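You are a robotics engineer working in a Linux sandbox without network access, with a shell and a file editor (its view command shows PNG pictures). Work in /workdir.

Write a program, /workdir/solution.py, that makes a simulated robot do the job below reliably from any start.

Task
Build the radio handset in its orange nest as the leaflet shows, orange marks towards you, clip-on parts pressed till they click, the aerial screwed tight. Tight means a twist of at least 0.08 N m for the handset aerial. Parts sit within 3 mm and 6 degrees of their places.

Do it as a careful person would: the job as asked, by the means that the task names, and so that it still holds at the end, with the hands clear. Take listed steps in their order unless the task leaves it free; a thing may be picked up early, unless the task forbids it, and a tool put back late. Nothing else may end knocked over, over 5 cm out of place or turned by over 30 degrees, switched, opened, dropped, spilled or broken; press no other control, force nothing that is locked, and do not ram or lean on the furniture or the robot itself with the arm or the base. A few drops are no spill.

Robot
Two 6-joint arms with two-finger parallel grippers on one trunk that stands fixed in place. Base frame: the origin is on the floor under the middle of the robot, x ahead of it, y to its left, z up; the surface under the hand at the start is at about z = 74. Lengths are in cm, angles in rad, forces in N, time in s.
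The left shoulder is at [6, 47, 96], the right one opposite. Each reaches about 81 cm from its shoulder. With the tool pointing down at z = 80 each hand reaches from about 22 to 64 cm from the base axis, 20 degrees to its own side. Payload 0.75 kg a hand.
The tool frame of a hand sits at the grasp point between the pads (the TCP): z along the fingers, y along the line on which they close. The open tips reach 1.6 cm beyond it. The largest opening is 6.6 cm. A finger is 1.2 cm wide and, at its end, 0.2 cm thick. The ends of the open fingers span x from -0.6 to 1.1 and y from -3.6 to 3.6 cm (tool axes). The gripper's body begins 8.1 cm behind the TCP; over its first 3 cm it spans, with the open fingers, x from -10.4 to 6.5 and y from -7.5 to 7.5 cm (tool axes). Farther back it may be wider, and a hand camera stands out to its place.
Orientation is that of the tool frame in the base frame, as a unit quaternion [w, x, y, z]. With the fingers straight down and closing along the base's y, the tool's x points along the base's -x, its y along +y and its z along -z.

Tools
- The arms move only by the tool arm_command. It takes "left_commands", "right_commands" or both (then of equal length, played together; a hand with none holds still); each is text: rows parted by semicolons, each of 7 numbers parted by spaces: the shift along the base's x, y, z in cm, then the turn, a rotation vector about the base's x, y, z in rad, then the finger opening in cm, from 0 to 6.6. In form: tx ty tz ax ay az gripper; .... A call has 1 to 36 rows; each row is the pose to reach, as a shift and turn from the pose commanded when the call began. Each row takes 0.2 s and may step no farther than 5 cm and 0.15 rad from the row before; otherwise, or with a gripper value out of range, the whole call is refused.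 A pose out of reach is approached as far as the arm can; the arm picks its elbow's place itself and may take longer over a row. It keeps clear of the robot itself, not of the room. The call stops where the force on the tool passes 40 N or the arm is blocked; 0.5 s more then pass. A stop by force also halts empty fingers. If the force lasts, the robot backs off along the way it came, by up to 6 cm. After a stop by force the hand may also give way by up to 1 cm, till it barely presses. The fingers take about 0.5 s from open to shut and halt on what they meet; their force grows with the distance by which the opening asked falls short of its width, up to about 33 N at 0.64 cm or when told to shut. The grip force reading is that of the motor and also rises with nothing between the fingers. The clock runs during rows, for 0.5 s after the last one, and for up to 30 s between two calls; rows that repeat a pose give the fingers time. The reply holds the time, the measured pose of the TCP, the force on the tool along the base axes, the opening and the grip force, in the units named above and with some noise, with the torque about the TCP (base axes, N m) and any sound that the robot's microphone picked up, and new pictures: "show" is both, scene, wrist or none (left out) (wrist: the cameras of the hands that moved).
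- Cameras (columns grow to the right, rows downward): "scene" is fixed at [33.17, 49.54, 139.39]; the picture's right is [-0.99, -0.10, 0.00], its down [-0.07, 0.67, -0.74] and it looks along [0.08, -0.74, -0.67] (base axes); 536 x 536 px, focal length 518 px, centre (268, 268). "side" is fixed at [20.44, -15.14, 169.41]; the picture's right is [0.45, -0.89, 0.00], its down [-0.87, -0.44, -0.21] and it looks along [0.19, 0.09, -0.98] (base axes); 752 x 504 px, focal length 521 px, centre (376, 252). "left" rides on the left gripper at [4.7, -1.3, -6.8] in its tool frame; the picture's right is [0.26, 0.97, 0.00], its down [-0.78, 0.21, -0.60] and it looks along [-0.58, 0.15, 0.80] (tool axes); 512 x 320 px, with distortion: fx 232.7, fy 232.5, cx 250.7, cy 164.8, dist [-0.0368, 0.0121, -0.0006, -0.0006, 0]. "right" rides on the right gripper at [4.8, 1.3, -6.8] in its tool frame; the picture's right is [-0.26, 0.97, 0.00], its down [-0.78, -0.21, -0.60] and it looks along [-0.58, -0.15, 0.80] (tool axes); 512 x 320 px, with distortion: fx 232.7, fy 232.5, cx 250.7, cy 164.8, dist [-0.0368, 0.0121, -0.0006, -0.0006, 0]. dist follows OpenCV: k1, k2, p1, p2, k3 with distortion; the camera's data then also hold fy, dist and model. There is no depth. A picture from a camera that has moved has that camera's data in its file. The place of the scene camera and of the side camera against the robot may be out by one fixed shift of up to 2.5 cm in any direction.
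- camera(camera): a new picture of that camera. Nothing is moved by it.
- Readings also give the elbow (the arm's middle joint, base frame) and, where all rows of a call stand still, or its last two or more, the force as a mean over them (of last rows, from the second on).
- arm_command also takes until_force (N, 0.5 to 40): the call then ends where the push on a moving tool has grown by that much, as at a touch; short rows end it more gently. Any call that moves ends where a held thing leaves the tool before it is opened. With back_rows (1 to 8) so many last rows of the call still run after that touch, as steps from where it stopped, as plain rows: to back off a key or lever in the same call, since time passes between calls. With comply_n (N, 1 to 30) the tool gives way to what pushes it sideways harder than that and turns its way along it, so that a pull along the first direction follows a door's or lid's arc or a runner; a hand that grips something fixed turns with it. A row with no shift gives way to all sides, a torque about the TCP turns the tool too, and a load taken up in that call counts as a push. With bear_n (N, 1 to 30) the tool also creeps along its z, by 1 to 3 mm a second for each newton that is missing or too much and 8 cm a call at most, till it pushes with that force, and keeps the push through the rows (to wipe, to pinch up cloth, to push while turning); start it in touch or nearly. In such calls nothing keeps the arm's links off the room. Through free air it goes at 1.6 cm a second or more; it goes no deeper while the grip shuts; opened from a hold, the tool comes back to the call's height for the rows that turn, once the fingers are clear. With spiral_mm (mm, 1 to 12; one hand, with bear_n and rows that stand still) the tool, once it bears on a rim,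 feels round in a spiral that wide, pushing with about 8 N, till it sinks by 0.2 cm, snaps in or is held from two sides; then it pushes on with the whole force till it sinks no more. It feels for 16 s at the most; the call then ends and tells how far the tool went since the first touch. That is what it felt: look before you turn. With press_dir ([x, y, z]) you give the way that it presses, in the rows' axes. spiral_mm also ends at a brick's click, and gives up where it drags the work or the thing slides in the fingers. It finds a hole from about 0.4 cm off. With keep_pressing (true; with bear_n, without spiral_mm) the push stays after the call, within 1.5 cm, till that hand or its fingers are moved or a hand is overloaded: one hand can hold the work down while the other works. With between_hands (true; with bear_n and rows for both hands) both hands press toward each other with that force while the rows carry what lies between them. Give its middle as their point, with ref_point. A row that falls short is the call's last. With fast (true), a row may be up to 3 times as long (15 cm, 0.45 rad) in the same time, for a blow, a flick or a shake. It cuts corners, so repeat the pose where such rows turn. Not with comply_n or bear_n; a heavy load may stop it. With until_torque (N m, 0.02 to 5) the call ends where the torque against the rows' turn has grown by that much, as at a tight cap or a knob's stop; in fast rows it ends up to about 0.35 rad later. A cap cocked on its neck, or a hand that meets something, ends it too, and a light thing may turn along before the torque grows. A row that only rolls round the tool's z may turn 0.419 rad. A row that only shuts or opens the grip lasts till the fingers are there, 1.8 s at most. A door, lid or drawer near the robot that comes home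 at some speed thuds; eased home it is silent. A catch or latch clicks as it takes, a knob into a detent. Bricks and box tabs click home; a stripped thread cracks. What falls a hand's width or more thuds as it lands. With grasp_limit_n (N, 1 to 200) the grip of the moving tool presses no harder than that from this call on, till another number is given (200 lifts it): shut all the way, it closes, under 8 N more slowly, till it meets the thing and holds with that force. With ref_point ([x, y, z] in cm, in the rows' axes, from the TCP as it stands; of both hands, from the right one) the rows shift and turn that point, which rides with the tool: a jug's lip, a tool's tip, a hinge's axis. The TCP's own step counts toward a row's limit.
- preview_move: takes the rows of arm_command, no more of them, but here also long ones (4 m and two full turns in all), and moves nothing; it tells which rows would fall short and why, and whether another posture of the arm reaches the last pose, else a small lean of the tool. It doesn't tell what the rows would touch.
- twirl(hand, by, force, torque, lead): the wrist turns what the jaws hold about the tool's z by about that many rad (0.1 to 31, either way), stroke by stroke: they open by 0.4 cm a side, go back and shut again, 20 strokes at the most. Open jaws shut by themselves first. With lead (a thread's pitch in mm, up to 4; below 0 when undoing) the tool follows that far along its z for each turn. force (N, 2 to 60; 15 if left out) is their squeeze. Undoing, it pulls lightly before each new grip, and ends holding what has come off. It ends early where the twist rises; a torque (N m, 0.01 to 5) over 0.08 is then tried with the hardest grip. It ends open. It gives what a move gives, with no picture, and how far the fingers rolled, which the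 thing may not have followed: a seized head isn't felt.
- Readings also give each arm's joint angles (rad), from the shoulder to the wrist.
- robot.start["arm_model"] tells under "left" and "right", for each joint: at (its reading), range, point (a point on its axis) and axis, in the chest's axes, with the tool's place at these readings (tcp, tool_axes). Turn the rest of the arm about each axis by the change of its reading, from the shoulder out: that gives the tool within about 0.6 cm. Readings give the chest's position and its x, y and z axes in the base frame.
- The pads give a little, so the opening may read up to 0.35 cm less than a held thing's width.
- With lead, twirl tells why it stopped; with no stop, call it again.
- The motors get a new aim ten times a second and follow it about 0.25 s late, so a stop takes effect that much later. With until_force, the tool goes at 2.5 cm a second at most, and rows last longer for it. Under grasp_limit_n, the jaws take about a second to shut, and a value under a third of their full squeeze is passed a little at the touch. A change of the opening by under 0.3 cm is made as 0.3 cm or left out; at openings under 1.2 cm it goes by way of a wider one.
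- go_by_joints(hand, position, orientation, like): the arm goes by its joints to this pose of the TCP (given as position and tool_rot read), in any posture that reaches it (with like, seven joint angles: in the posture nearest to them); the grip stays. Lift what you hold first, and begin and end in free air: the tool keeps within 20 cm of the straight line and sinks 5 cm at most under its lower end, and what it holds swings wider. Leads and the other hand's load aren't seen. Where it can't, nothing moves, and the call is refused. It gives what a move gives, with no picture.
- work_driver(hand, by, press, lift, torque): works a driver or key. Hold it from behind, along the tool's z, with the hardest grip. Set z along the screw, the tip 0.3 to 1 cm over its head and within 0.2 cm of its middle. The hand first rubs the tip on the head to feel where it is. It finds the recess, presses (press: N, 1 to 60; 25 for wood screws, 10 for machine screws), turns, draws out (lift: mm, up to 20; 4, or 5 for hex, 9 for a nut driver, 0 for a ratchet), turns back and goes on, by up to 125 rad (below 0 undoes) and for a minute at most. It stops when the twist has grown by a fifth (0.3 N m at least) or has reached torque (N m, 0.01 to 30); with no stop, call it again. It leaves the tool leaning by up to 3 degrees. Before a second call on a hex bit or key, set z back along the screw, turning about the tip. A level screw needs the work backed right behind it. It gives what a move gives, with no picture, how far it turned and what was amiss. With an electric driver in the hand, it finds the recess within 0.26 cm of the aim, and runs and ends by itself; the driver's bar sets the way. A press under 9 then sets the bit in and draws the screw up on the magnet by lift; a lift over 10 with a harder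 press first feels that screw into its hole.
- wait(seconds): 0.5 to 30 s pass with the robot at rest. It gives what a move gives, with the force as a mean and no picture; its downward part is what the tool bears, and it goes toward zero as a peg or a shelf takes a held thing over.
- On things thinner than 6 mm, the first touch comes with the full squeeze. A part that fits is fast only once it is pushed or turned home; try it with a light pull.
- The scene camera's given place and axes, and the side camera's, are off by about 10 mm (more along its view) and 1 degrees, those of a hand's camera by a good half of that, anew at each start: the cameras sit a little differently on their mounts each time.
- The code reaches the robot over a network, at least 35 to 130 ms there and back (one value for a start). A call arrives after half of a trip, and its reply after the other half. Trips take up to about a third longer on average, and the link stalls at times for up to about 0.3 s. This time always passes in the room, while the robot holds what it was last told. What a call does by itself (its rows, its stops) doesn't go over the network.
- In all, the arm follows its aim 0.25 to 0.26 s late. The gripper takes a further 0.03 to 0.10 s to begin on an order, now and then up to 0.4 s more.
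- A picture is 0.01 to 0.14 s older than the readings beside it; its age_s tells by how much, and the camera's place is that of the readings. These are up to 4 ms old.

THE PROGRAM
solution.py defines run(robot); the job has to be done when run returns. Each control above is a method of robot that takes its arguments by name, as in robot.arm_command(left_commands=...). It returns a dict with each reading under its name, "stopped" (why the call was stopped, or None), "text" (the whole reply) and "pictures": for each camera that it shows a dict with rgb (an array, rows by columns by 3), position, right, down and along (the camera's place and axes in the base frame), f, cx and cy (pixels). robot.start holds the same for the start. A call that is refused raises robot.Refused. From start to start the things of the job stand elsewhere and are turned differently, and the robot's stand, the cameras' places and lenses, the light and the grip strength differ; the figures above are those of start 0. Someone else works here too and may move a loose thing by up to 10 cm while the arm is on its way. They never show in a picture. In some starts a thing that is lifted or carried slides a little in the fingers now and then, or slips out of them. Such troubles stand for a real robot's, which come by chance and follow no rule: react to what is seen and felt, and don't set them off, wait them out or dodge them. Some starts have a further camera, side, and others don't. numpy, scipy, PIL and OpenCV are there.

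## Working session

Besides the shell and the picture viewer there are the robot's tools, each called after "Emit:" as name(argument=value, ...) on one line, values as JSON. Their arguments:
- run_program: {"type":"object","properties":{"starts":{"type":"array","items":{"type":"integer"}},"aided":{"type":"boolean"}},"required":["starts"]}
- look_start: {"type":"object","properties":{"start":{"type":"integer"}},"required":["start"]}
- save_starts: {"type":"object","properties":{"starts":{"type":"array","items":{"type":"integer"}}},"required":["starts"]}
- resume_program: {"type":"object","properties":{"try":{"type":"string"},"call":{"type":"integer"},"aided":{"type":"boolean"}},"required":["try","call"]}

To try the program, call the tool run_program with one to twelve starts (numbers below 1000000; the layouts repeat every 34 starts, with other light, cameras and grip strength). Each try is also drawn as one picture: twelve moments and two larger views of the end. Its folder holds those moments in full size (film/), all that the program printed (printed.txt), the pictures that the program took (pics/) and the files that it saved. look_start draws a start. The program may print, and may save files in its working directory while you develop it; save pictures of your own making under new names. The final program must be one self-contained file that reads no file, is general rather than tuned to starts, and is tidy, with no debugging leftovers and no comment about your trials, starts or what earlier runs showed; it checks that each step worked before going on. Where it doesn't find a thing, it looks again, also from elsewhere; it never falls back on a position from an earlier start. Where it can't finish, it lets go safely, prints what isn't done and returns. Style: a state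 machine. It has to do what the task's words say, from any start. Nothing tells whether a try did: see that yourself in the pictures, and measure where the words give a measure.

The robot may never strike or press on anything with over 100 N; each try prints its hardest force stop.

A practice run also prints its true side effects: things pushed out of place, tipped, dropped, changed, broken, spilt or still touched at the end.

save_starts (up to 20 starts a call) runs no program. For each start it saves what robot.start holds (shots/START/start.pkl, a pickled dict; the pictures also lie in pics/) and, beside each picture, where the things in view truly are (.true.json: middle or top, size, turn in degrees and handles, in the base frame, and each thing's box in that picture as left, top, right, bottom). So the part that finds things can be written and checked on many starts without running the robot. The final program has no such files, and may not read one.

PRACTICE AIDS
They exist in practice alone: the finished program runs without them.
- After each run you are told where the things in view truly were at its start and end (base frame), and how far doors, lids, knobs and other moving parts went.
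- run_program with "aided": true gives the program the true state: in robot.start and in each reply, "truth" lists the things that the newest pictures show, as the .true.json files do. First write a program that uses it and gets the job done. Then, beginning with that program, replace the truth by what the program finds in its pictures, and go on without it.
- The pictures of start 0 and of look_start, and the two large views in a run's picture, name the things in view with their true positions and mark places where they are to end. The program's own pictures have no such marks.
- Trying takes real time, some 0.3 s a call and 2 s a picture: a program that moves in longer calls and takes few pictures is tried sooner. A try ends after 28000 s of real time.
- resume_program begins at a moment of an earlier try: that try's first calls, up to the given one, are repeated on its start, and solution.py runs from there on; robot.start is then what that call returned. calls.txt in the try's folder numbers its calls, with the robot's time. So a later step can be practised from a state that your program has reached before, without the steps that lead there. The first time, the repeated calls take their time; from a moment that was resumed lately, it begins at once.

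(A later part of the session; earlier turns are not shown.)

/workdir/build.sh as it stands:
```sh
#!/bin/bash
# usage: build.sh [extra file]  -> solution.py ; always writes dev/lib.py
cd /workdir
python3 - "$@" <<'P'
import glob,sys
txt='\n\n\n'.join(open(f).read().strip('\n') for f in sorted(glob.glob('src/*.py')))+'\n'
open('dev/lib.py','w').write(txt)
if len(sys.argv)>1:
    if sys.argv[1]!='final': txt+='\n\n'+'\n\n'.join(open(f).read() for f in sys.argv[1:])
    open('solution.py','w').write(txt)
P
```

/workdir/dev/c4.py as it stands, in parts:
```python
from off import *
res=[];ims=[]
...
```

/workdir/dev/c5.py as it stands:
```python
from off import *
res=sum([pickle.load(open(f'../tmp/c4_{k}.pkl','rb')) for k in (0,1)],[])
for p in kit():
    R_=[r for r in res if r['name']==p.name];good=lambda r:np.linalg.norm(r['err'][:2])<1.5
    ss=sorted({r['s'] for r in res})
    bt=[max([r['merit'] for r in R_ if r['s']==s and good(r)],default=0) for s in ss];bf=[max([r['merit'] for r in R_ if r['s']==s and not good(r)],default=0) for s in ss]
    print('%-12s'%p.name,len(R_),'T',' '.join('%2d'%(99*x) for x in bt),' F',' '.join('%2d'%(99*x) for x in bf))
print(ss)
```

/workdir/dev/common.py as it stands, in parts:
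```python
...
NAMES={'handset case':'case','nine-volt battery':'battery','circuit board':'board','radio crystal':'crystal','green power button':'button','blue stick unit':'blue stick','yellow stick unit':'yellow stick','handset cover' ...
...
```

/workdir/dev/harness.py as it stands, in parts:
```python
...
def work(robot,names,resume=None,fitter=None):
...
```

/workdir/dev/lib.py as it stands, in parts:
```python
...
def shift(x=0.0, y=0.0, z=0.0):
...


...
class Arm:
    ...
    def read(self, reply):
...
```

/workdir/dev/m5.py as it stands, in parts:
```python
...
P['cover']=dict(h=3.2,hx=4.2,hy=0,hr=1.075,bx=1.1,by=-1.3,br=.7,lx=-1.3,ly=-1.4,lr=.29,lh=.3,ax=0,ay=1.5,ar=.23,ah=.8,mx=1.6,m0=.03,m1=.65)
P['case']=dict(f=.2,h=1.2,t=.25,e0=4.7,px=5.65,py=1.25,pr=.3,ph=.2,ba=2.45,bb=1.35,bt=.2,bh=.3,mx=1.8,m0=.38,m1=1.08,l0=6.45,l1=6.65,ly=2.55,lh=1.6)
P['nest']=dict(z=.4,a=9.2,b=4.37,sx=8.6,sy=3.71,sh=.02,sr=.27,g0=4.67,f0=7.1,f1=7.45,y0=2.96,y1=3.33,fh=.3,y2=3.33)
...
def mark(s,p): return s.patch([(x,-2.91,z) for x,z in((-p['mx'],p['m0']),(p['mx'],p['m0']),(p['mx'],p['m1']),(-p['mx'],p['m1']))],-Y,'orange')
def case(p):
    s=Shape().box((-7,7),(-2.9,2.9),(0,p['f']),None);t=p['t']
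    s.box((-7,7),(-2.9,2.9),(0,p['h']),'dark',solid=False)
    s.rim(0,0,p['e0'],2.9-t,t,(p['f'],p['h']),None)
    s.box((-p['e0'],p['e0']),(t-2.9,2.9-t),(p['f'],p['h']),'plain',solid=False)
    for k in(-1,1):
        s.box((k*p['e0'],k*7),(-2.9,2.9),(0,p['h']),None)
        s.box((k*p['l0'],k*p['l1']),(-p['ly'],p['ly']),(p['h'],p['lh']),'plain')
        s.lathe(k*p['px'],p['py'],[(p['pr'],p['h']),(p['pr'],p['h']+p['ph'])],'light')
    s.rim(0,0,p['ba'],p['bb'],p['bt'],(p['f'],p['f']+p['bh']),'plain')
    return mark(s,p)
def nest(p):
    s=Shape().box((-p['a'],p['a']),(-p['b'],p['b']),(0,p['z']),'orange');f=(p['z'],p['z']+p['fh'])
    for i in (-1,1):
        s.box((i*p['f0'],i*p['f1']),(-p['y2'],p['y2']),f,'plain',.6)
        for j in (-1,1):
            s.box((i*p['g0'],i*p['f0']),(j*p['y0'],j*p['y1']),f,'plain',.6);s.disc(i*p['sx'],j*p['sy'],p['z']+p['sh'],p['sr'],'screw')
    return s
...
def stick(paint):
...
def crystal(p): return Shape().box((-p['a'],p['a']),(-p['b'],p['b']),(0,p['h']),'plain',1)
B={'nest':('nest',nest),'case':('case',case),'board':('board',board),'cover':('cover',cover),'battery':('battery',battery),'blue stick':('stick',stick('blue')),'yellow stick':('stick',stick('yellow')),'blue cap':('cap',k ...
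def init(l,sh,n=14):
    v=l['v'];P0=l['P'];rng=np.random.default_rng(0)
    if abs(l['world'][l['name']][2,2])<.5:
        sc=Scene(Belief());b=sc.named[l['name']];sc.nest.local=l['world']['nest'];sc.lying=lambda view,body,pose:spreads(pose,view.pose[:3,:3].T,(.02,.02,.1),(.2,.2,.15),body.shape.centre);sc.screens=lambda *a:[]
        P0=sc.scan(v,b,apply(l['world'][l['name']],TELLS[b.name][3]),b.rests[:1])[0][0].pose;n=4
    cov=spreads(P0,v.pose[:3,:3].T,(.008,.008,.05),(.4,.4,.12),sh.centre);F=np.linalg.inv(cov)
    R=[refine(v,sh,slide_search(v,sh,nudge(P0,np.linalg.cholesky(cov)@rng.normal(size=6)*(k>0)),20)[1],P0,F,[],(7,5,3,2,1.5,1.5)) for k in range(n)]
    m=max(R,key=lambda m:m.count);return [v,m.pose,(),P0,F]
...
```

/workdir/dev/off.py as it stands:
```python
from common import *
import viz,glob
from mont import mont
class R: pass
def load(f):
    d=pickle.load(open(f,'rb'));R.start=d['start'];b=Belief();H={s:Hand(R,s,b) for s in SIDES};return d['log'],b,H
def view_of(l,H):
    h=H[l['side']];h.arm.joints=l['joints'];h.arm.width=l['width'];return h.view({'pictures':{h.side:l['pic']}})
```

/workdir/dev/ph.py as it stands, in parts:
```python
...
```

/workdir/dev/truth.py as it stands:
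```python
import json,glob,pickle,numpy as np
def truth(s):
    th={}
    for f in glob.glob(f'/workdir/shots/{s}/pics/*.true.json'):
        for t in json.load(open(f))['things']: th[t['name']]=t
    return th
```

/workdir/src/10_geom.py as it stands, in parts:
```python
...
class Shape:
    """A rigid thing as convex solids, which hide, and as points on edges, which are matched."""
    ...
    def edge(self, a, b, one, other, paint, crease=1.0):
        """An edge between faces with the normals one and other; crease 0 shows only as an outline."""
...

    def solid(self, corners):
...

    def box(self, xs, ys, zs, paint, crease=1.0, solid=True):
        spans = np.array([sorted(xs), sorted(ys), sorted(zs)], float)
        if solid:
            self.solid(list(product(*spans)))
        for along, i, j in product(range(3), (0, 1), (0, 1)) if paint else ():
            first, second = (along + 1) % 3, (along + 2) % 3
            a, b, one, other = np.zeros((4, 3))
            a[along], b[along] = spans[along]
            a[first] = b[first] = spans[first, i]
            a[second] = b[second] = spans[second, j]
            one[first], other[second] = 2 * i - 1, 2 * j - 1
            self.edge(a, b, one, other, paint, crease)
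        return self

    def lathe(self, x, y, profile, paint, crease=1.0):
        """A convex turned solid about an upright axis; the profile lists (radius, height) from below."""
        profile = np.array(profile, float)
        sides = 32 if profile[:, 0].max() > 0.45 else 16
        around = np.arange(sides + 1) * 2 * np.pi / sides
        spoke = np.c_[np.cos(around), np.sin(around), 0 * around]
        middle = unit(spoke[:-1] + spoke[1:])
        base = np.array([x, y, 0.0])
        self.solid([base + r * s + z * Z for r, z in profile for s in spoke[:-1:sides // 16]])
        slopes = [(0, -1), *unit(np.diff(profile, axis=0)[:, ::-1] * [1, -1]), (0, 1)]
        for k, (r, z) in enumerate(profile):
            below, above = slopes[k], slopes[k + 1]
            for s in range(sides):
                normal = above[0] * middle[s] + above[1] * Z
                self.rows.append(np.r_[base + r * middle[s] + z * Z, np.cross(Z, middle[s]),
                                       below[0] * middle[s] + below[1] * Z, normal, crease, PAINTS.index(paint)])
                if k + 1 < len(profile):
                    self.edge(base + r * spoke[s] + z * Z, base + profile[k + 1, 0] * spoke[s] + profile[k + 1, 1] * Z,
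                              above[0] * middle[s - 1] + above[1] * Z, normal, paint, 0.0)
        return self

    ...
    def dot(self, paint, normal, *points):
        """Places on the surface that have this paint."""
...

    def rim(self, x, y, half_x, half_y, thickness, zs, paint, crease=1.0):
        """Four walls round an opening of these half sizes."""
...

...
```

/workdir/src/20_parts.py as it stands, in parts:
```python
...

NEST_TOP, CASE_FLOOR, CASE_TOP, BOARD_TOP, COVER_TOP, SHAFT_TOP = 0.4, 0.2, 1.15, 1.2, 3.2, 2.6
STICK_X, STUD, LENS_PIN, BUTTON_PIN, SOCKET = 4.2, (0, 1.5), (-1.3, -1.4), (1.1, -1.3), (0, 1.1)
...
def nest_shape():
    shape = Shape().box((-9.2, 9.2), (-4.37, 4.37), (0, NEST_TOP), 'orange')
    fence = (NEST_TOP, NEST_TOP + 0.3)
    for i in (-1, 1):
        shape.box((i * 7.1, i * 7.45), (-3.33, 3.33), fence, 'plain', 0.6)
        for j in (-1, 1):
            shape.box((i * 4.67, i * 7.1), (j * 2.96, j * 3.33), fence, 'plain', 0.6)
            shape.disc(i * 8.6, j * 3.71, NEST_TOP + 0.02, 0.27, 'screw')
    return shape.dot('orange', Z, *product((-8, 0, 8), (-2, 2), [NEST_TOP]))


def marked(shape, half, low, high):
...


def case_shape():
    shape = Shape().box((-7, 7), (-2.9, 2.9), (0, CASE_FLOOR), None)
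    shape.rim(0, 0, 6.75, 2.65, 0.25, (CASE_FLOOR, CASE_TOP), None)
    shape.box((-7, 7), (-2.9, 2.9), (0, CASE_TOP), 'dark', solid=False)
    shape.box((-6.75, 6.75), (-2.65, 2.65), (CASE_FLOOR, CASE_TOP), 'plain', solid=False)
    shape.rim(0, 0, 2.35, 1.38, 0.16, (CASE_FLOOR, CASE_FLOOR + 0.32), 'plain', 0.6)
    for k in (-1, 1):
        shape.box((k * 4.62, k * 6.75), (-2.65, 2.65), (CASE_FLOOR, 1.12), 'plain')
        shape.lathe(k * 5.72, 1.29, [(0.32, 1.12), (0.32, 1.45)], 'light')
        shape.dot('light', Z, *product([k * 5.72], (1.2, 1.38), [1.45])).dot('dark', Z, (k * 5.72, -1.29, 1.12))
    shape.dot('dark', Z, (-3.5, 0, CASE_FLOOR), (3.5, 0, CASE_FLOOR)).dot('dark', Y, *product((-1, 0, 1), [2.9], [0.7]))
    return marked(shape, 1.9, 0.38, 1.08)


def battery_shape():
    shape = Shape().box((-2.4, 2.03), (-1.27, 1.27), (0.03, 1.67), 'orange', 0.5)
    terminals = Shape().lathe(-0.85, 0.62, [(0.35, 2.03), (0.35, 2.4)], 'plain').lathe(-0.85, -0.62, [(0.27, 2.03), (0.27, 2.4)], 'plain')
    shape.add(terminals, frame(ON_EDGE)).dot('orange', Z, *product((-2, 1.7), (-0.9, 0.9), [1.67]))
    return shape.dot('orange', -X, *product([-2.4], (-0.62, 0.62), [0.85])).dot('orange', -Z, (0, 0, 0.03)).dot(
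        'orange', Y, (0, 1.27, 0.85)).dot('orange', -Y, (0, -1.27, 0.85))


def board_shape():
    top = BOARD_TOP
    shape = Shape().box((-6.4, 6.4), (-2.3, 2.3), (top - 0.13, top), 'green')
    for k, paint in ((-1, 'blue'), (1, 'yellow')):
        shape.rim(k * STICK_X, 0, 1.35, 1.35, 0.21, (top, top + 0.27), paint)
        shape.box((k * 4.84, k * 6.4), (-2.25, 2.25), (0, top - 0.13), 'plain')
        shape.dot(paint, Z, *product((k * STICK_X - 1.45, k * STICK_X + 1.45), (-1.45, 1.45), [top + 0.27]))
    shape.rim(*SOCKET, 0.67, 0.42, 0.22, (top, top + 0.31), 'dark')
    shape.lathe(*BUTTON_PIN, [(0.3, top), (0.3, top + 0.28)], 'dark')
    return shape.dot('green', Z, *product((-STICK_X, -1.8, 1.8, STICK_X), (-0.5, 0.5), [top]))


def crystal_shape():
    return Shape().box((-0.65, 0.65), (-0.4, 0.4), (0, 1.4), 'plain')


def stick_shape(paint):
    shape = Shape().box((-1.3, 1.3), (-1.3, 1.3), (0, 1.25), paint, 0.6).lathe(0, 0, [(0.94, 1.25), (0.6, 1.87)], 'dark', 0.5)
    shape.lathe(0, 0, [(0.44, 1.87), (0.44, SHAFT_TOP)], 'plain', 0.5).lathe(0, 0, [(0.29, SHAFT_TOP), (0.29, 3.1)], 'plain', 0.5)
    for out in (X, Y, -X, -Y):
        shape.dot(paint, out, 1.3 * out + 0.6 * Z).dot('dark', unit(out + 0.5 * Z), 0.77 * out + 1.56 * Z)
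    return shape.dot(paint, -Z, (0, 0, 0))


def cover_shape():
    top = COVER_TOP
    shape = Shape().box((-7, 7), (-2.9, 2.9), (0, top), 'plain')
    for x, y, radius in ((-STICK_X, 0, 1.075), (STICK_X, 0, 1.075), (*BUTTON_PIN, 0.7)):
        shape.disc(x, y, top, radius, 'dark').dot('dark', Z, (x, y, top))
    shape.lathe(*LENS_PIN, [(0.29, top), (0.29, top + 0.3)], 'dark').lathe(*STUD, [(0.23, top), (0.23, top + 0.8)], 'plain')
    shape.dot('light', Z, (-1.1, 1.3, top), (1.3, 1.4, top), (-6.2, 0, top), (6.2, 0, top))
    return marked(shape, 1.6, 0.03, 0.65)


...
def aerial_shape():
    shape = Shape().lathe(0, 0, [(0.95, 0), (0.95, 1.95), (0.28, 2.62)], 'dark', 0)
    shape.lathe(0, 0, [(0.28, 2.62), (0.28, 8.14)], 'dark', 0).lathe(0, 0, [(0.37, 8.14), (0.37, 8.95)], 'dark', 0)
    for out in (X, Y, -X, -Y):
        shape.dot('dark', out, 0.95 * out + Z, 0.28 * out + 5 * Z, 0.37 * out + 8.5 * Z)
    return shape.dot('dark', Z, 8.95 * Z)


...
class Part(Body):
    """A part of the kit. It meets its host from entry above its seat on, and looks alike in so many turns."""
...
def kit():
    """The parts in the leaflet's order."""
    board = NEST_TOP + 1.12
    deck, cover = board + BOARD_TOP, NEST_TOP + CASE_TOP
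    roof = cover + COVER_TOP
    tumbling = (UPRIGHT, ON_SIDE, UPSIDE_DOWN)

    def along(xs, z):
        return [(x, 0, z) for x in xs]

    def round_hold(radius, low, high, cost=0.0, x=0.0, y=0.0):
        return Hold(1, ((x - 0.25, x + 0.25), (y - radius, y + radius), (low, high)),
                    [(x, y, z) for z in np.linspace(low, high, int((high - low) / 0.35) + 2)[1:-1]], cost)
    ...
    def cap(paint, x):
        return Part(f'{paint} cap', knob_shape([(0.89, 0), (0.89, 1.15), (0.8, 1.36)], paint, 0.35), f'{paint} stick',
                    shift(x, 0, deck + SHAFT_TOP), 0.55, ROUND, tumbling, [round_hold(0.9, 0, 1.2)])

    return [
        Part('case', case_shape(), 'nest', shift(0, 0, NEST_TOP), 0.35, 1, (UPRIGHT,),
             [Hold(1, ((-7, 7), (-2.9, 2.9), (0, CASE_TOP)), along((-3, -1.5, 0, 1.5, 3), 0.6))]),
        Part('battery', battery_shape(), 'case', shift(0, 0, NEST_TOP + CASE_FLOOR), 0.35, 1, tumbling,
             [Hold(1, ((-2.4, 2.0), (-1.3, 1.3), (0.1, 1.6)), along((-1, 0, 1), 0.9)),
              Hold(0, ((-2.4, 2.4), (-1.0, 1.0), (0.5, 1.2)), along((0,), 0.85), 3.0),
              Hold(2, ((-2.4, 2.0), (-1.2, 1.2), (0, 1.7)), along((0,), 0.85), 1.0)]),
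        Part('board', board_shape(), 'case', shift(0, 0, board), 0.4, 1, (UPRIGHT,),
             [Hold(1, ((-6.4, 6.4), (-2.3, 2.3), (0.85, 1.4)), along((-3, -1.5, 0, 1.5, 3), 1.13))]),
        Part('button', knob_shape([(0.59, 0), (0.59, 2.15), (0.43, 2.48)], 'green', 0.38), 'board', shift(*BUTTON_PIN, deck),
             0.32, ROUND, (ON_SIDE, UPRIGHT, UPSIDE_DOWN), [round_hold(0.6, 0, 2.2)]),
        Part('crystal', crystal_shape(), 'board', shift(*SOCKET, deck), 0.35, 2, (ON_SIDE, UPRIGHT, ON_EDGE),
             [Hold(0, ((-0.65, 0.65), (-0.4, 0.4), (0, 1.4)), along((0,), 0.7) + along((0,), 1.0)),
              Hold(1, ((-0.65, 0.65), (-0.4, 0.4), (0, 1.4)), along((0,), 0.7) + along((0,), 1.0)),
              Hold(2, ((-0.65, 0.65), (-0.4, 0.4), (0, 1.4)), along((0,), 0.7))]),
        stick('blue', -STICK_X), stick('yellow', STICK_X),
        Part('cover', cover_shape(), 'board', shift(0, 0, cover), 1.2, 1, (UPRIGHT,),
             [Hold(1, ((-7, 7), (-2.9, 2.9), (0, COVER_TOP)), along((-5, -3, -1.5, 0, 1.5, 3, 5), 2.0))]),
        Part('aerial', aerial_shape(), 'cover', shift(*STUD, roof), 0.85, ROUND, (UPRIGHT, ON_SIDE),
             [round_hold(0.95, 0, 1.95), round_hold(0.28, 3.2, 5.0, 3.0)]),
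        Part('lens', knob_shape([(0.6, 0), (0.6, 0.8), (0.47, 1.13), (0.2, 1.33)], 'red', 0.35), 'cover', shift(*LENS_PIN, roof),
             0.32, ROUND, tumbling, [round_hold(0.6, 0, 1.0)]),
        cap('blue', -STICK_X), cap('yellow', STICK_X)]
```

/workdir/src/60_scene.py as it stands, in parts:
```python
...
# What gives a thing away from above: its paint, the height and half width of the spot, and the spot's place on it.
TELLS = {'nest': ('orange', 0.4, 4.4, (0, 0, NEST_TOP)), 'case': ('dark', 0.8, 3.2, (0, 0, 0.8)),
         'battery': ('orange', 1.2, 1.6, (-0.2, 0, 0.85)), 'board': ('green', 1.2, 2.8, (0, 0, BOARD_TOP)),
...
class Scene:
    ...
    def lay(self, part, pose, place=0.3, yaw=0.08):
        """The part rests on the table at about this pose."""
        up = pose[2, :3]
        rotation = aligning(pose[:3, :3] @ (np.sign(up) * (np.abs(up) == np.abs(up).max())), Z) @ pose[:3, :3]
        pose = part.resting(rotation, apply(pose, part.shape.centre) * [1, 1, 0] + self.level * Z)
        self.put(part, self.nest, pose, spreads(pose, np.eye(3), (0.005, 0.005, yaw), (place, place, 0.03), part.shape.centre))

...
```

View /workdir/tmp/m_case.png

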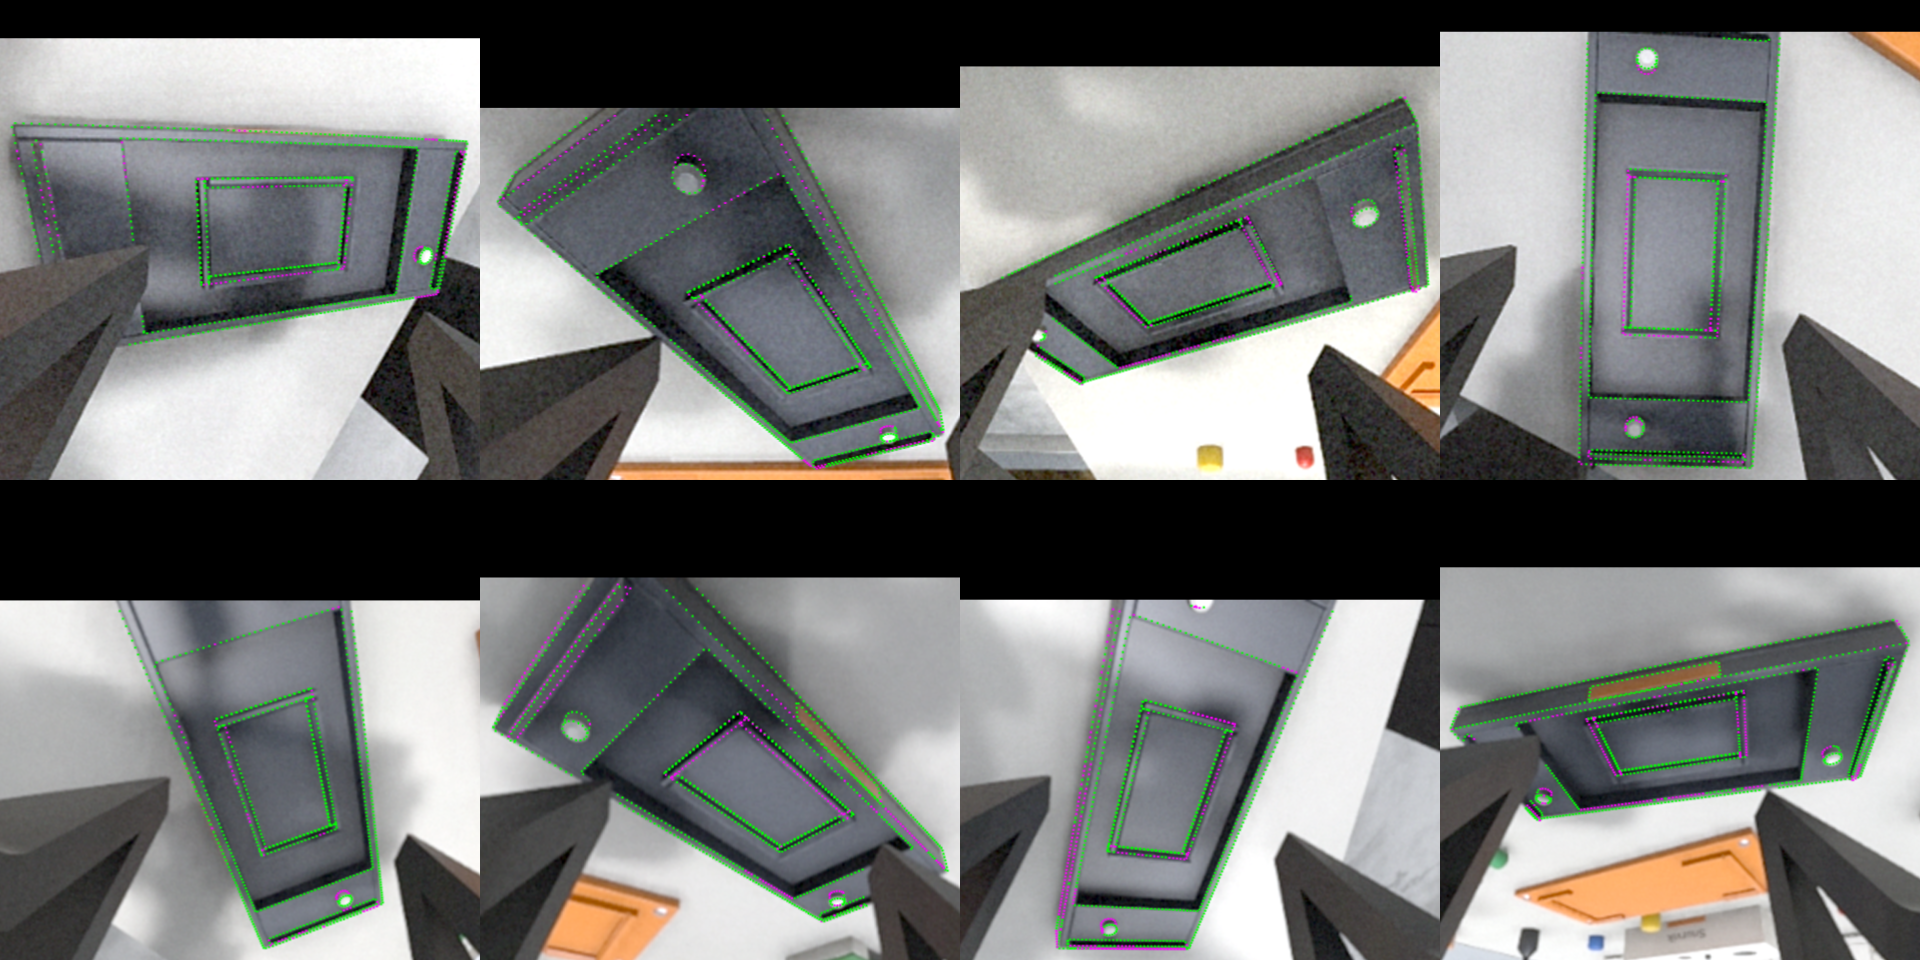

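```bash
cd /workdir/dev; python3 -c "
from common import *
for n,t in truth(21).items():
    if n in NAMES: print({k:v for k,v in t.items() if k!='box'})
"; python3 c5.py; ps aux | grep c4.py | head -3
```

```text
{'name': 'handset case', 'centre': [28.1, -2.7, 74.8], 'size': [14.0, 5.8, 1.6], 'yaw': 28.0, 'tilt': 0, 'foot_top_z': [74.0, 75.6]}
{'name': 'nine-volt battery', 'centre': [47.3, -23.2, 74.8], 'size': [4.8, 2.6, 1.7], 'yaw': 122.0, 'tilt': 0, 'foot_top_z': [74.0, 75.7]}
{'name': 'circuit board', 'centre': [46.3, 24.1, 74.8], 'size': [12.8, 4.6, 1.6], 'yaw': 34.0, 'tilt': 0, 'foot_top_z': [74.0, 75.6]}
{'name': 'radio crystal', 'centre': [48.6, 0.2, 74.4], 'size': [1.3, 0.8, 1.4], 'yaw': 150.0, 'tilt': 90, 'foot_top_z': [74.0, 74.8]}
{'name': 'green power button', 'centre': [36.4, 18.4, 74.6], 'size': [1.2, 1.2, 2.5], 'yaw': -3.0, 'tilt': 90, 'foot_top_z': [74.0, 75.2]}
{'name': 'blue stick unit', 'centre': [50.3, -14.1, 75.3], 'size': [2.6, 2.6, 3.2], 'yaw': -8.0, 'tilt': 90, 'foot_top_z': [74.0, 76.6]}
{'name': 'yellow stick unit', 'centre': [37.5, -31.6, 75.3], 'size': [2.6, 2.6, 3.2], 'yaw': -149.0, 'tilt': 90, 'foot_top_z': [74.0, 76.6]}
{'name': 'handset cover', 'centre': [48.2, 11.7, 76.0], 'size': [14.0, 5.8, 4.0], 'yaw': -177.0, 'tilt': 0, 'foot_top_z': [74.0, 78.0]}
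{'name': 'handset aerial', 'centre': [54.0, -22.7, 78.5], 'size': [2.0, 2.0, 9.0], 'yaw': -89.0, 'tilt': 0, 'foot_top_z': [74.0, 83.0]}
{'name': 'red lamp lens', 'centre': [36.1, -20.0, 74.7], 'size': [1.2, 1.2, 1.4], 'yaw': 121.0, 'tilt': 0, 'foot_top_z': [74.0, 75.3]}
{'name': 'blue thumb cap', 'centre': [62.5, -24.5, 74.7], 'size': [1.8, 1.8, 1.4], 'yaw': 137.0, 'tilt': 0, 'foot_top_z': [74.0, 75.4]}
{'name': 'yellow thumb cap', 'centre': [29.6, -20.1, 74.7], 'size': [1.8, 1.8, 1.4], 'yaw': 112.0, 'tilt': 0, 'foot_top_z': [74.0, 75.4]}
case         305 T 55 58 58  0 25 72 69 59 51 64 73 60  F 36 28 42 63 33 31 34 33 47 56 37 31
battery      182 T 82 92 80  0 77 82 95 94  0 85 93 81  F 46 20  0 90  0 94 43 57 49 67 47 54
board        87 T 70 31 59  0 67 80 67 79 70 65 75 73  F 11  2  2 22 10  8  6 16  0 22 24  4
button       199 T 78 91 76  0 64 82 89 93 96 95 87 90  F 73 61 69 93 76 79 64 70 72 73 73 64
crystal      360 T 50 67 61  0 40  0 63 63  0 61 50 69  F 76 62 74 65 65 70 62 70 65 79 60 75
blue stick   222 T 79 87 64  0 80 83 84 91 85 83 80 59  F 54 39 90 69 72 76 44 50 55 31 48 40
yellow stick 235 T 67 86 75  0 72 80 86 91  0 93 86 63  F 40 41 58 78 54 64 57 54 74 73 68 64
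cover        360 T 59 95 85  0 89 95 90 92 92 88 94  0  F 60 22 56 87 71 47 39 52 52 73 46 50
aerial       360 T  0 93 89 60 81 90 91  0 90 91 94 79  F 63 90 87 92 92 71 93 91 65 92 75 53
lens         101 T 79 90 79  0 76 87 81 85 86 88 94 84  F 43  0  0 79  0 65 29 71 28 51 35 63
blue cap     239 T 94 96 94  0 93 88 98 89 88 85 93 74  F 64 95 77 85 66 79 68 96 77 79 79 44
yellow cap   249 T 93 93 92  0 75  0 91 87 93 92 89 92  F 67 76 75 96 61 73 73 94 94 66 75 77
[0, 3, 5, 8, 10, 13, 16, 21, 24, 28, 30, 32]
agent     3881  0.0  0.0   4320  2648 ?        S    11:37   0:00 grep c4.py
```

View /workdir/tmp/m_nest.png

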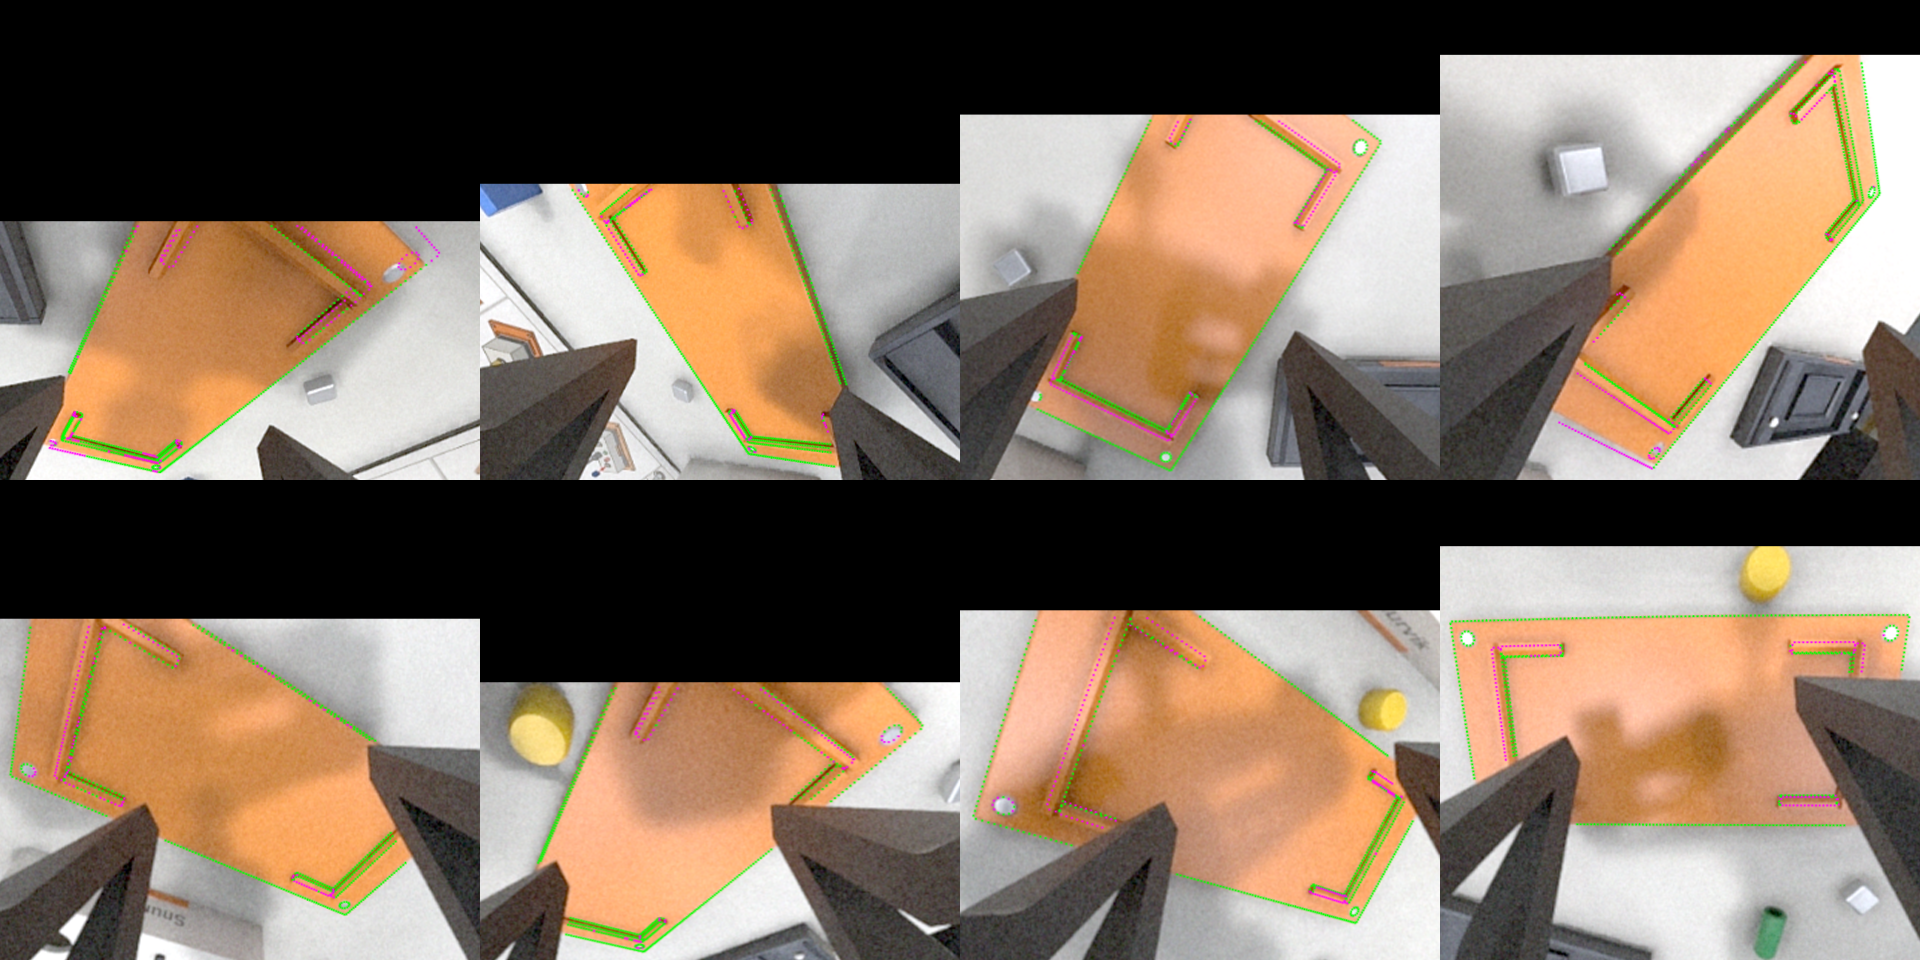

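```bash
cd /workdir; export OPENBLAS_NUM_THREADS=1; python3 - <<'E'
s=open('src/10_geom.py').read()
old=s[s.index("    def box(self"):s.index("    def lathe")]
new='''    def box(self, xs, ys, zs, paint, crease=1.0, hollow=False):
        """A solid box, or the edges of a hollow that is open at the top."""
        spans = np.array([sorted(xs), sorted(ys), sorted(zs)], float)
        faces = np.array([(1, -1), (1, -1), (1, 1)] if hollow else [(-1, 1)] * 3)
        if not hollow:
            self.solid(list(product(*spans)))
        for along, i, j in product(range(3), (0, 1), (0, 1)) if paint else ():
            first, second = (along + 1) % 3, (along + 2) % 3
            a, b, one, other = np.zeros((4, 3))
            a[along], b[along] = spans[along]
            a[first] = b[first] = spans[first, i]
            a[second] = b[second] = spans[second, j]
            one[first], other[second] = faces[first, i], faces[second, j]
            self.edge(a, b, one, other, paint, crease)
        return self

    def hollowed(self, xs, ys, zs, paint):
        """Takes the last solid away and leaves its edges."""
        self.box(xs, ys, zs, paint)
        del self.solids[-1], self.corners[-1]
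        return self

'''
s=s.replace(old,new.replace("hollowed","outline").replace("Takes the last solid away and leaves its edges.","The edges of a box that hides nothing."));open('src/10_geom.py','w').write(s)
s=open('src/20_parts.py').read()
old=s[s.index("def case_shape"):s.index("def battery_shape")]
new='''def case_shape():
    floor, top = CASE_FLOOR, CASE_TOP
    shape = Shape().outline((-7, 7), (-2.9, 2.9), (0, top), 'dark').box((-4.72, 4.72), (-2.9, 2.9), (0, floor), None)
    shape.box((-4.72, 4.72), (-2.63, 2.63), (floor, top), 'plain', hollow=True)
    shape.rim(0, 0, 2.46, 1.36, 0.22, (floor, floor + 0.3), 'plain', 0.6)
    for k in (-1, 1):
        shape.box((k * 4.72, k * 7), (-2.9, 2.9), (0, top), None).box((-4.72, 4.72), (k * 2.63, k * 2.9), (floor, top), None)
        shape.box((k * 6.5, k * 6.66), (-2.56, 2.56), (top, top + 0.34), 'plain')
        shape.lathe(k * 5.62, 1.1, [(0.29, top), (0.29, top + 0.33)], 'light')
        shape.dot('light', Z, (k * 5.62, 1.1, top + 0.33)).dot('dark', Z, (k * 5.62, -1.1, top), (k * 3.7, 0, floor))
    return marked(shape.dot('dark', Y, *product((-1, 0, 1), [2.9], [0.7])), 2.02, top - 0.7, top - 0.02)


'''
s=s.replace(old,new);open('src/20_parts.py','w').write(s)
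s=open('dev/m5.py').read()
old=s[s.index("def case(p)"):s.index("def nest(p)")]
new='''def case(p):
    f,top,e,w=p['f'],p['h'],p['e0'],2.9-p['t']
    s=Shape().outline((-7,7),(-2.9,2.9),(0,top),'dark').box((-e,e),(-2.9,2.9),(0,f),None).box((-e,e),(-w,w),(f,top),'plain',hollow=True)
    for k in(-1,1):
        s.box((k*e,k*7),(-2.9,2.9),(0,top),None).box((-e,e),(k*w,k*2.9),(f,top),None)
        s.box((k*p['l0'],k*p['l1']),(-p['ly'],p['ly']),(top,p['lh']),'plain')
        s.lathe(k*p['px'],p['py'],[(p['pr'],top),(p['pr'],top+p['ph'])],'light')
    s.rim(0,0,p['ba'],p['bb'],p['bt'],(f,f+p['bh']),'plain')
    return mark(s,p)
'''
s=s.replace(old,new).replace("P['case']=dict(f=.2,h=1.2,t=.25,e0=4.7,px=5.65,py=1.25,pr=.3,ph=.2,ba=2.45,bb=1.35,bt=.2,bh=.3,mx=1.8,m0=.38,m1=1.08,l0=6.45,l1=6.65,ly=2.55,lh=1.6)","P['case']=dict(f=.28,h=1.15,t=.27,e0=4.72,px=5.62,py=1.1,pr=.29,ph=.33,ba=2.45,bb=1.35,bt=.2,bh=.33,mx=2.02,m0=.45,m1=1.13,l0=6.5,l1=6.66,ly=2.55,lh=1.5)")
s=s.replace("*(k>0))","*(k>0)*(l['name']!='nest'))").replace("(.4,.4,.12),sh.centre)","(.4,.4,.15) if l['name']!='nest' else .1,sh.centre)").replace(",20)[1],P0",",20 if l['name']!='nest' else 4)[1],P0").replace("n=14","n=8")
open('dev/m5.py','w').write(s)
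E
./build.sh; cd dev; (python3 m5.py nest > ../tmp/m5b.txt 2>&1 &); python3 m5.py case; cat ../tmp/m5b.txt
```

```text
case
f=0.350(0.005) h=1.091(0.004) t=0.275(0.002) e0=4.729(0.002) px=5.622(0.004) py=1.106(0.004) pr=0.292(0.003) ph=0.335(0.006) ba=2.448(0.002) bb=1.338(0.002) bt=0.226(0.002) bh=0.241(0.004) mx=2.024(0.009) m0=0.376(0.008) m1=1.059(0.007) l0=6.507(0.002) l1=6.656(0.003) ly=2.565(0.007) lh=1.416(0.006) rms 0.276
 share [0.82, 0.77, 0.8, 0.8, 0.79, 0.71, 0.71, 0.75]
 dz [-0.08, -0.1, -0.04, -0.16, -0.21, -0.21, 0.08, -0.25]
nest
z=0.503(0.008) a=9.112(0.021) b=4.332(0.010) sx=8.480(0.020) sy=3.683(0.011) sh=-0.011(0.009) sr=0.282(0.004) g0=4.541(0.012) f0=7.022(0.016) f1=7.411(0.017) y0=2.936(0.007) y1=3.343(0.008) fh=0.261(0.004) y2=3.332(0.016) rms 0.25
 share [0.82, 0.79, 0.68, 0.8, 0.76, 0.82, 0.65, 0.73]
 dz [-0.01, -0.08, -0.01, -0.1, -0.07, 0.03, -0.15, -0.08]
```

View /workdir/tmp/m_case.png

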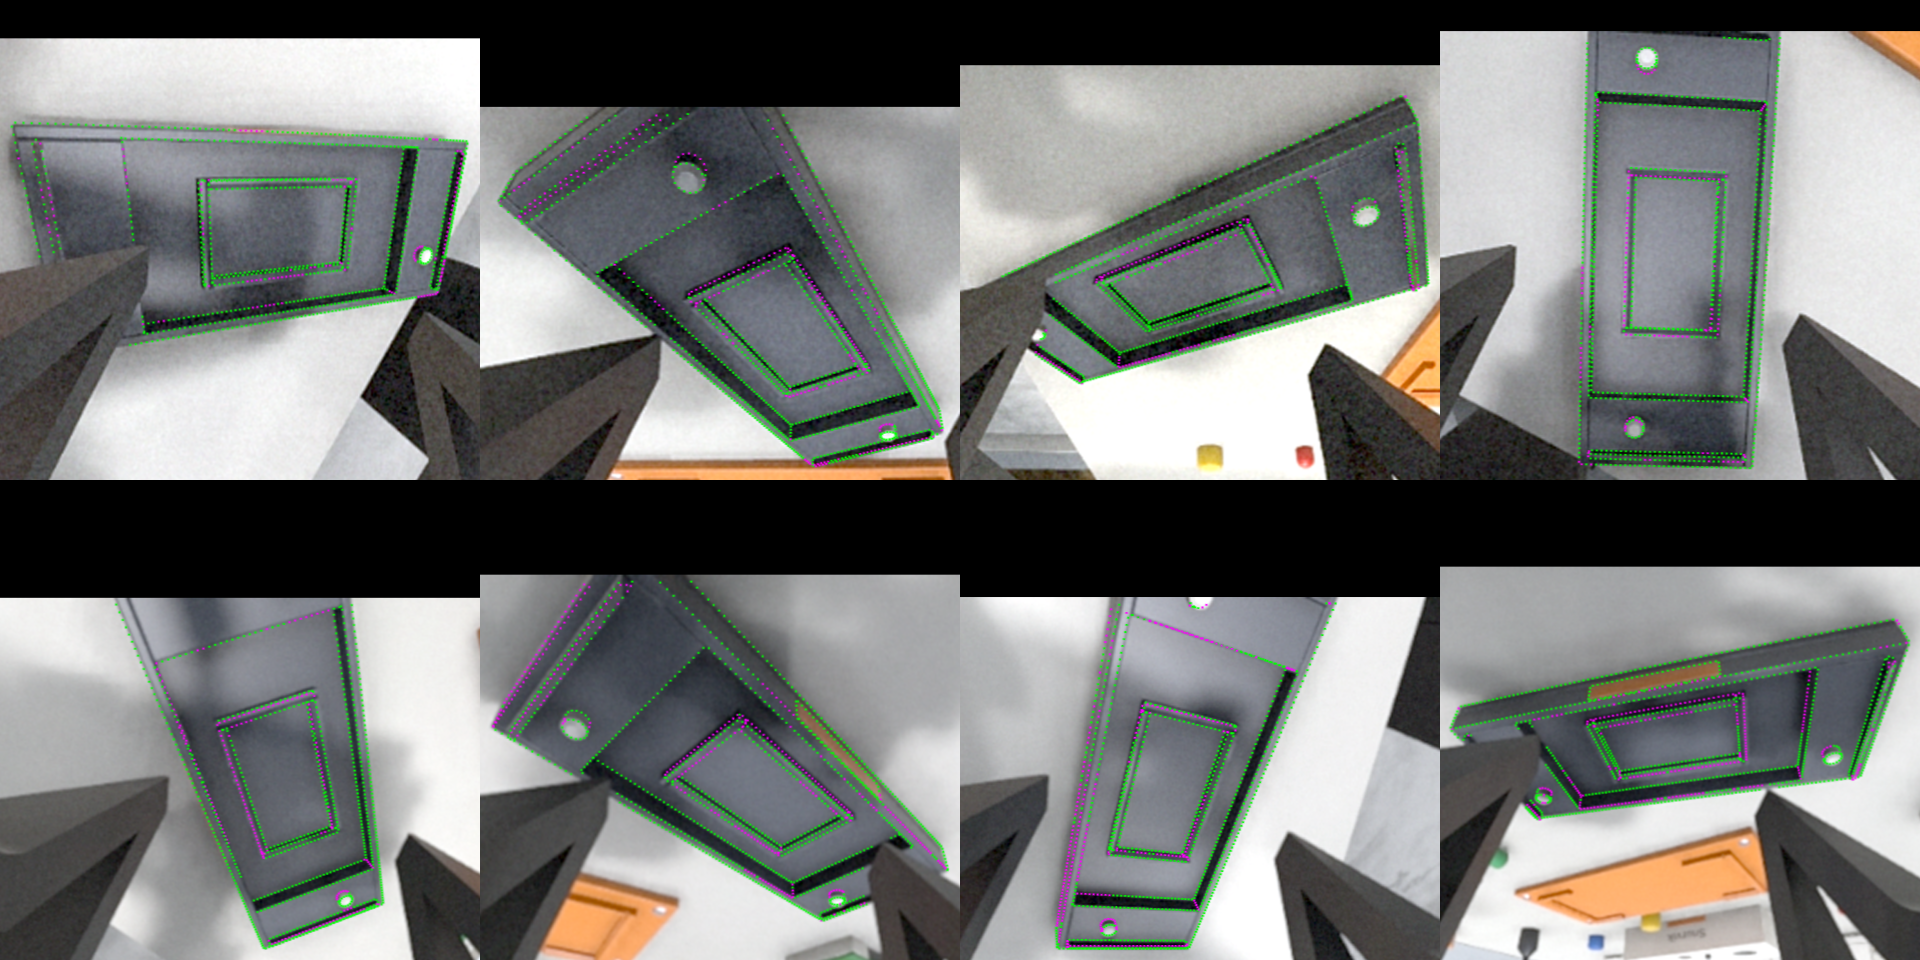

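```bash
cd /workdir; python3 - <<'E'
s=open('src/20_parts.py').read()
def R(a,b):
    global s
    assert a in s,a
    s=s.replace(a,b)
R("0.4, 0.2, 1.15, 1.2, 3.2, 2.6","0.5, 0.32, 1.1, 1.18, 3.18, 2.6")
R("(-9.2, 9.2), (-4.37, 4.37)","(-9.15, 9.15), (-4.35, 4.35)");R("NEST_TOP + 0.3)","NEST_TOP + 0.27)")
R("(i * 7.1, i * 7.45), (-3.33, 3.33)","(i * 7.05, i * 7.44), (-3.35, 3.35)");R("(i * 4.67, i * 7.1), (j * 2.96, j * 3.33)","(i * 4.56, i * 7.05), (j * 2.95, j * 3.35)")
R("i * 8.6, j * 3.71, NEST_TOP + 0.02, 0.27","i * 8.51, j * 3.7, NEST_TOP, 0.28")
R("2.46, 1.36, 0.22, (floor, floor + 0.3)","2.45, 1.34, 0.22, (floor, floor + 0.27)");R("top - 0.7, top - 0.02","0.38, 1.06")
R("(-2.4, 2.03), (-1.27, 1.27), (0.03, 1.67)","(-2.34, 2.06), (-1.25, 1.25), (0.07, 1.66)")
R("(top - 0.13, top), 'green'","(top - 0.16, top), 'green'");R("1.35, 1.35, 0.21, (top, top + 0.27)","1.365, 1.365, 0.195, (top, top + 0.29)");R("(0, top - 0.13)","(0, top - 0.16)")
R("0.67, 0.42, 0.22, (top, top + 0.31)","0.675, 0.42, 0.22, (top, top + 0.33)")
R("(-0.65, 0.65), (-0.4, 0.4), (0, 1.4), 'plain')","(-0.63, 0.63), (-0.38, 0.38), (0.02, 1.38), 'plain')")
R("[(0.94, 1.25), (0.6, 1.87)]","[(0.93, 1.26), (0.5, 1.94)]");R("[(0.44, 1.87), (0.44, SHAFT_TOP)]","[(0.46, 1.94), (0.46, SHAFT_TOP)]");R("[(0.29, SHAFT_TOP), (0.29, 3.1)]","[(0.3, SHAFT_TOP), (0.3, 3.06)]");R("(-1.3, 1.3), (-1.3, 1.3), (0, 1.25), paint","(-1.29, 1.29), (-1.29, 1.29), (0, 1.26), paint")
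R("0.77 * out + 1.56 * Z","0.73 * out + 1.6 * Z")
R("[(0.23, top), (0.23, top + 0.8)]","[(0.2, top), (0.2, top + 0.8)]");R("marked(shape, 1.6, 0.03, 0.65)","marked(shape, 1.78, 0.04, 0.66)")
R("[(0.95, 0), (0.95, 1.95), (0.28, 2.62)]","[(0.97, 0), (0.97, 1.92), (0.28, 2.62)]");R("[(0.37, 8.14), (0.37, 8.95)]","[(0.39, 8.14), (0.39, 8.85)]")
R("board = NEST_TOP + 1.12\n    deck, cover = board + BOARD_TOP, NEST_TOP + CASE_TOP\n    roof = cover + COVER_TOP","ledge = NEST_TOP + CASE_TOP\n    deck, roof = ledge + BOARD_TOP, ledge + COVER_TOP")
R("shift(0, 0, board)","shift(0, 0, ledge)");R("shift(0, 0, cover)","shift(0, 0, ledge)")
R("[(0.89, 0), (0.89, 1.15), (0.8, 1.36)]","[(0.88, 0), (0.88, 1.13), (0.76, 1.36)]");R("[(0.6, 0), (0.6, 0.8), (0.47, 1.13)","[(0.585, 0), (0.585, 0.85), (0.48, 1.13)");R("[(0.59, 0), (0.59, 2.15), (0.43, 2.48)]","[(0.585, 0), (0.585, 2.26), (0.43, 2.48)]")
a=s.index("        Part('button'");b=s.index("        Part('crystal'");c=s.index("        stick('blue'")
s=s[:a]+s[b:c]+s[a:b]+s[c:]
open('src/20_parts.py','w').write(s)
s=open('src/60_scene.py').read();R("('orange', 0.4, 4.4,","('orange', NEST_TOP, 4.4,");R("(place, place, 0.03)","(place, place, 0.05)");open('src/60_scene.py','w').write(s)
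E
./build.sh; cat > solution.py <<'E'
import sys; sys.path.insert(0,'/workdir/dev')
from harness import *
def run(robot):
    work(robot,['case','battery','board','crystal','button','blue stick','yellow stick','cover'])
E
```

```text
(no output)
```

Emit:
run_program(starts=[21], aided=true)

```text
start 21: the program ran to its end; ended at 198 s after 79 calls; force stops 0; side effects: none; picture: runs/017_start21/film.png
truly, at the start (base frame, cm): handset case middle [28.1, -2.7, 74.8], turned 28.0 degrees; nine-volt battery middle [47.3, -23.2, 74.8], turned 122.0 degrees; circuit board middle [46.3, 24.1, 74.8], turned 34.0 degrees; radio crystal middle [48.6, 0.2, 74.4], turned 150.0 degrees; green power button middle [36.4, 18.4, 74.6], turned -3.0 degrees; blue stick unit middle [50.3, -14.1, 75.3], turned -8.0 degrees; yellow stick unit middle [37.5, -31.6, 75.3], turned -149.0 degrees; handset cover middle [48.2, 11.7, 76.0], turned -177.0 degrees; handset aerial middle [54.0, -22.7, 78.5], turned -89.0 degrees; red lamp lens middle [36.1, -20.0, 74.7], turned 121.0 degrees; blue thumb cap middle [62.5, -24.5, 74.7], turned 137.0 degrees; yellow thumb cap middle [29.6, -20.1, 74.7], turned 112.0 degrees; handset leaflet middle [69.1, -0.1, 87.3], turned -90.0 degrees; new white gear middle [35.2, 35.5, 75.1], turned -90.0 degrees
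truly, at the end (base frame, cm): handset case middle [41.7, -3.0, 75.4], turned -90.0 degrees; nine-volt battery middle [41.7, -3.0, 75.8], turned -90.0 degrees; circuit board middle [41.7, -3.0, 76.7], turned -90.0 degrees; radio crystal middle [48.6, 0.2, 74.4], turned 150.0 degrees; green power button middle [36.4, 18.4, 74.6], turned -3.0 degrees; blue stick unit middle [50.3, -14.1, 75.3], turned -8.0 degrees; yellow stick unit middle [37.5, -31.6, 75.3], turned -149.0 degrees; handset cover middle [48.2, 11.7, 76.0], turned -177.0 degrees; handset aerial middle [54.0, -22.7, 78.5], turned -89.0 degrees; red lamp lens middle [36.1, -20.0, 74.7], turned 121.0 degrees; blue thumb cap middle [62.5, -24.5, 74.7], turned 137.0 degrees; yellow thumb cap middle [29.6, -20.1, 74.7], turned 112.0 degrees; handset leaflet middle [69.1, -0.1, 87.3], turned -90.0 degrees; green cell middle [38.5, -66.2, 76.1], turned -50.0 degrees; new white gear middle [35.2, 35.5, 75.1], turned -90.0 degrees; green cell middle [44.7, -66.2, 76.1], turned 30.0 degrees
```

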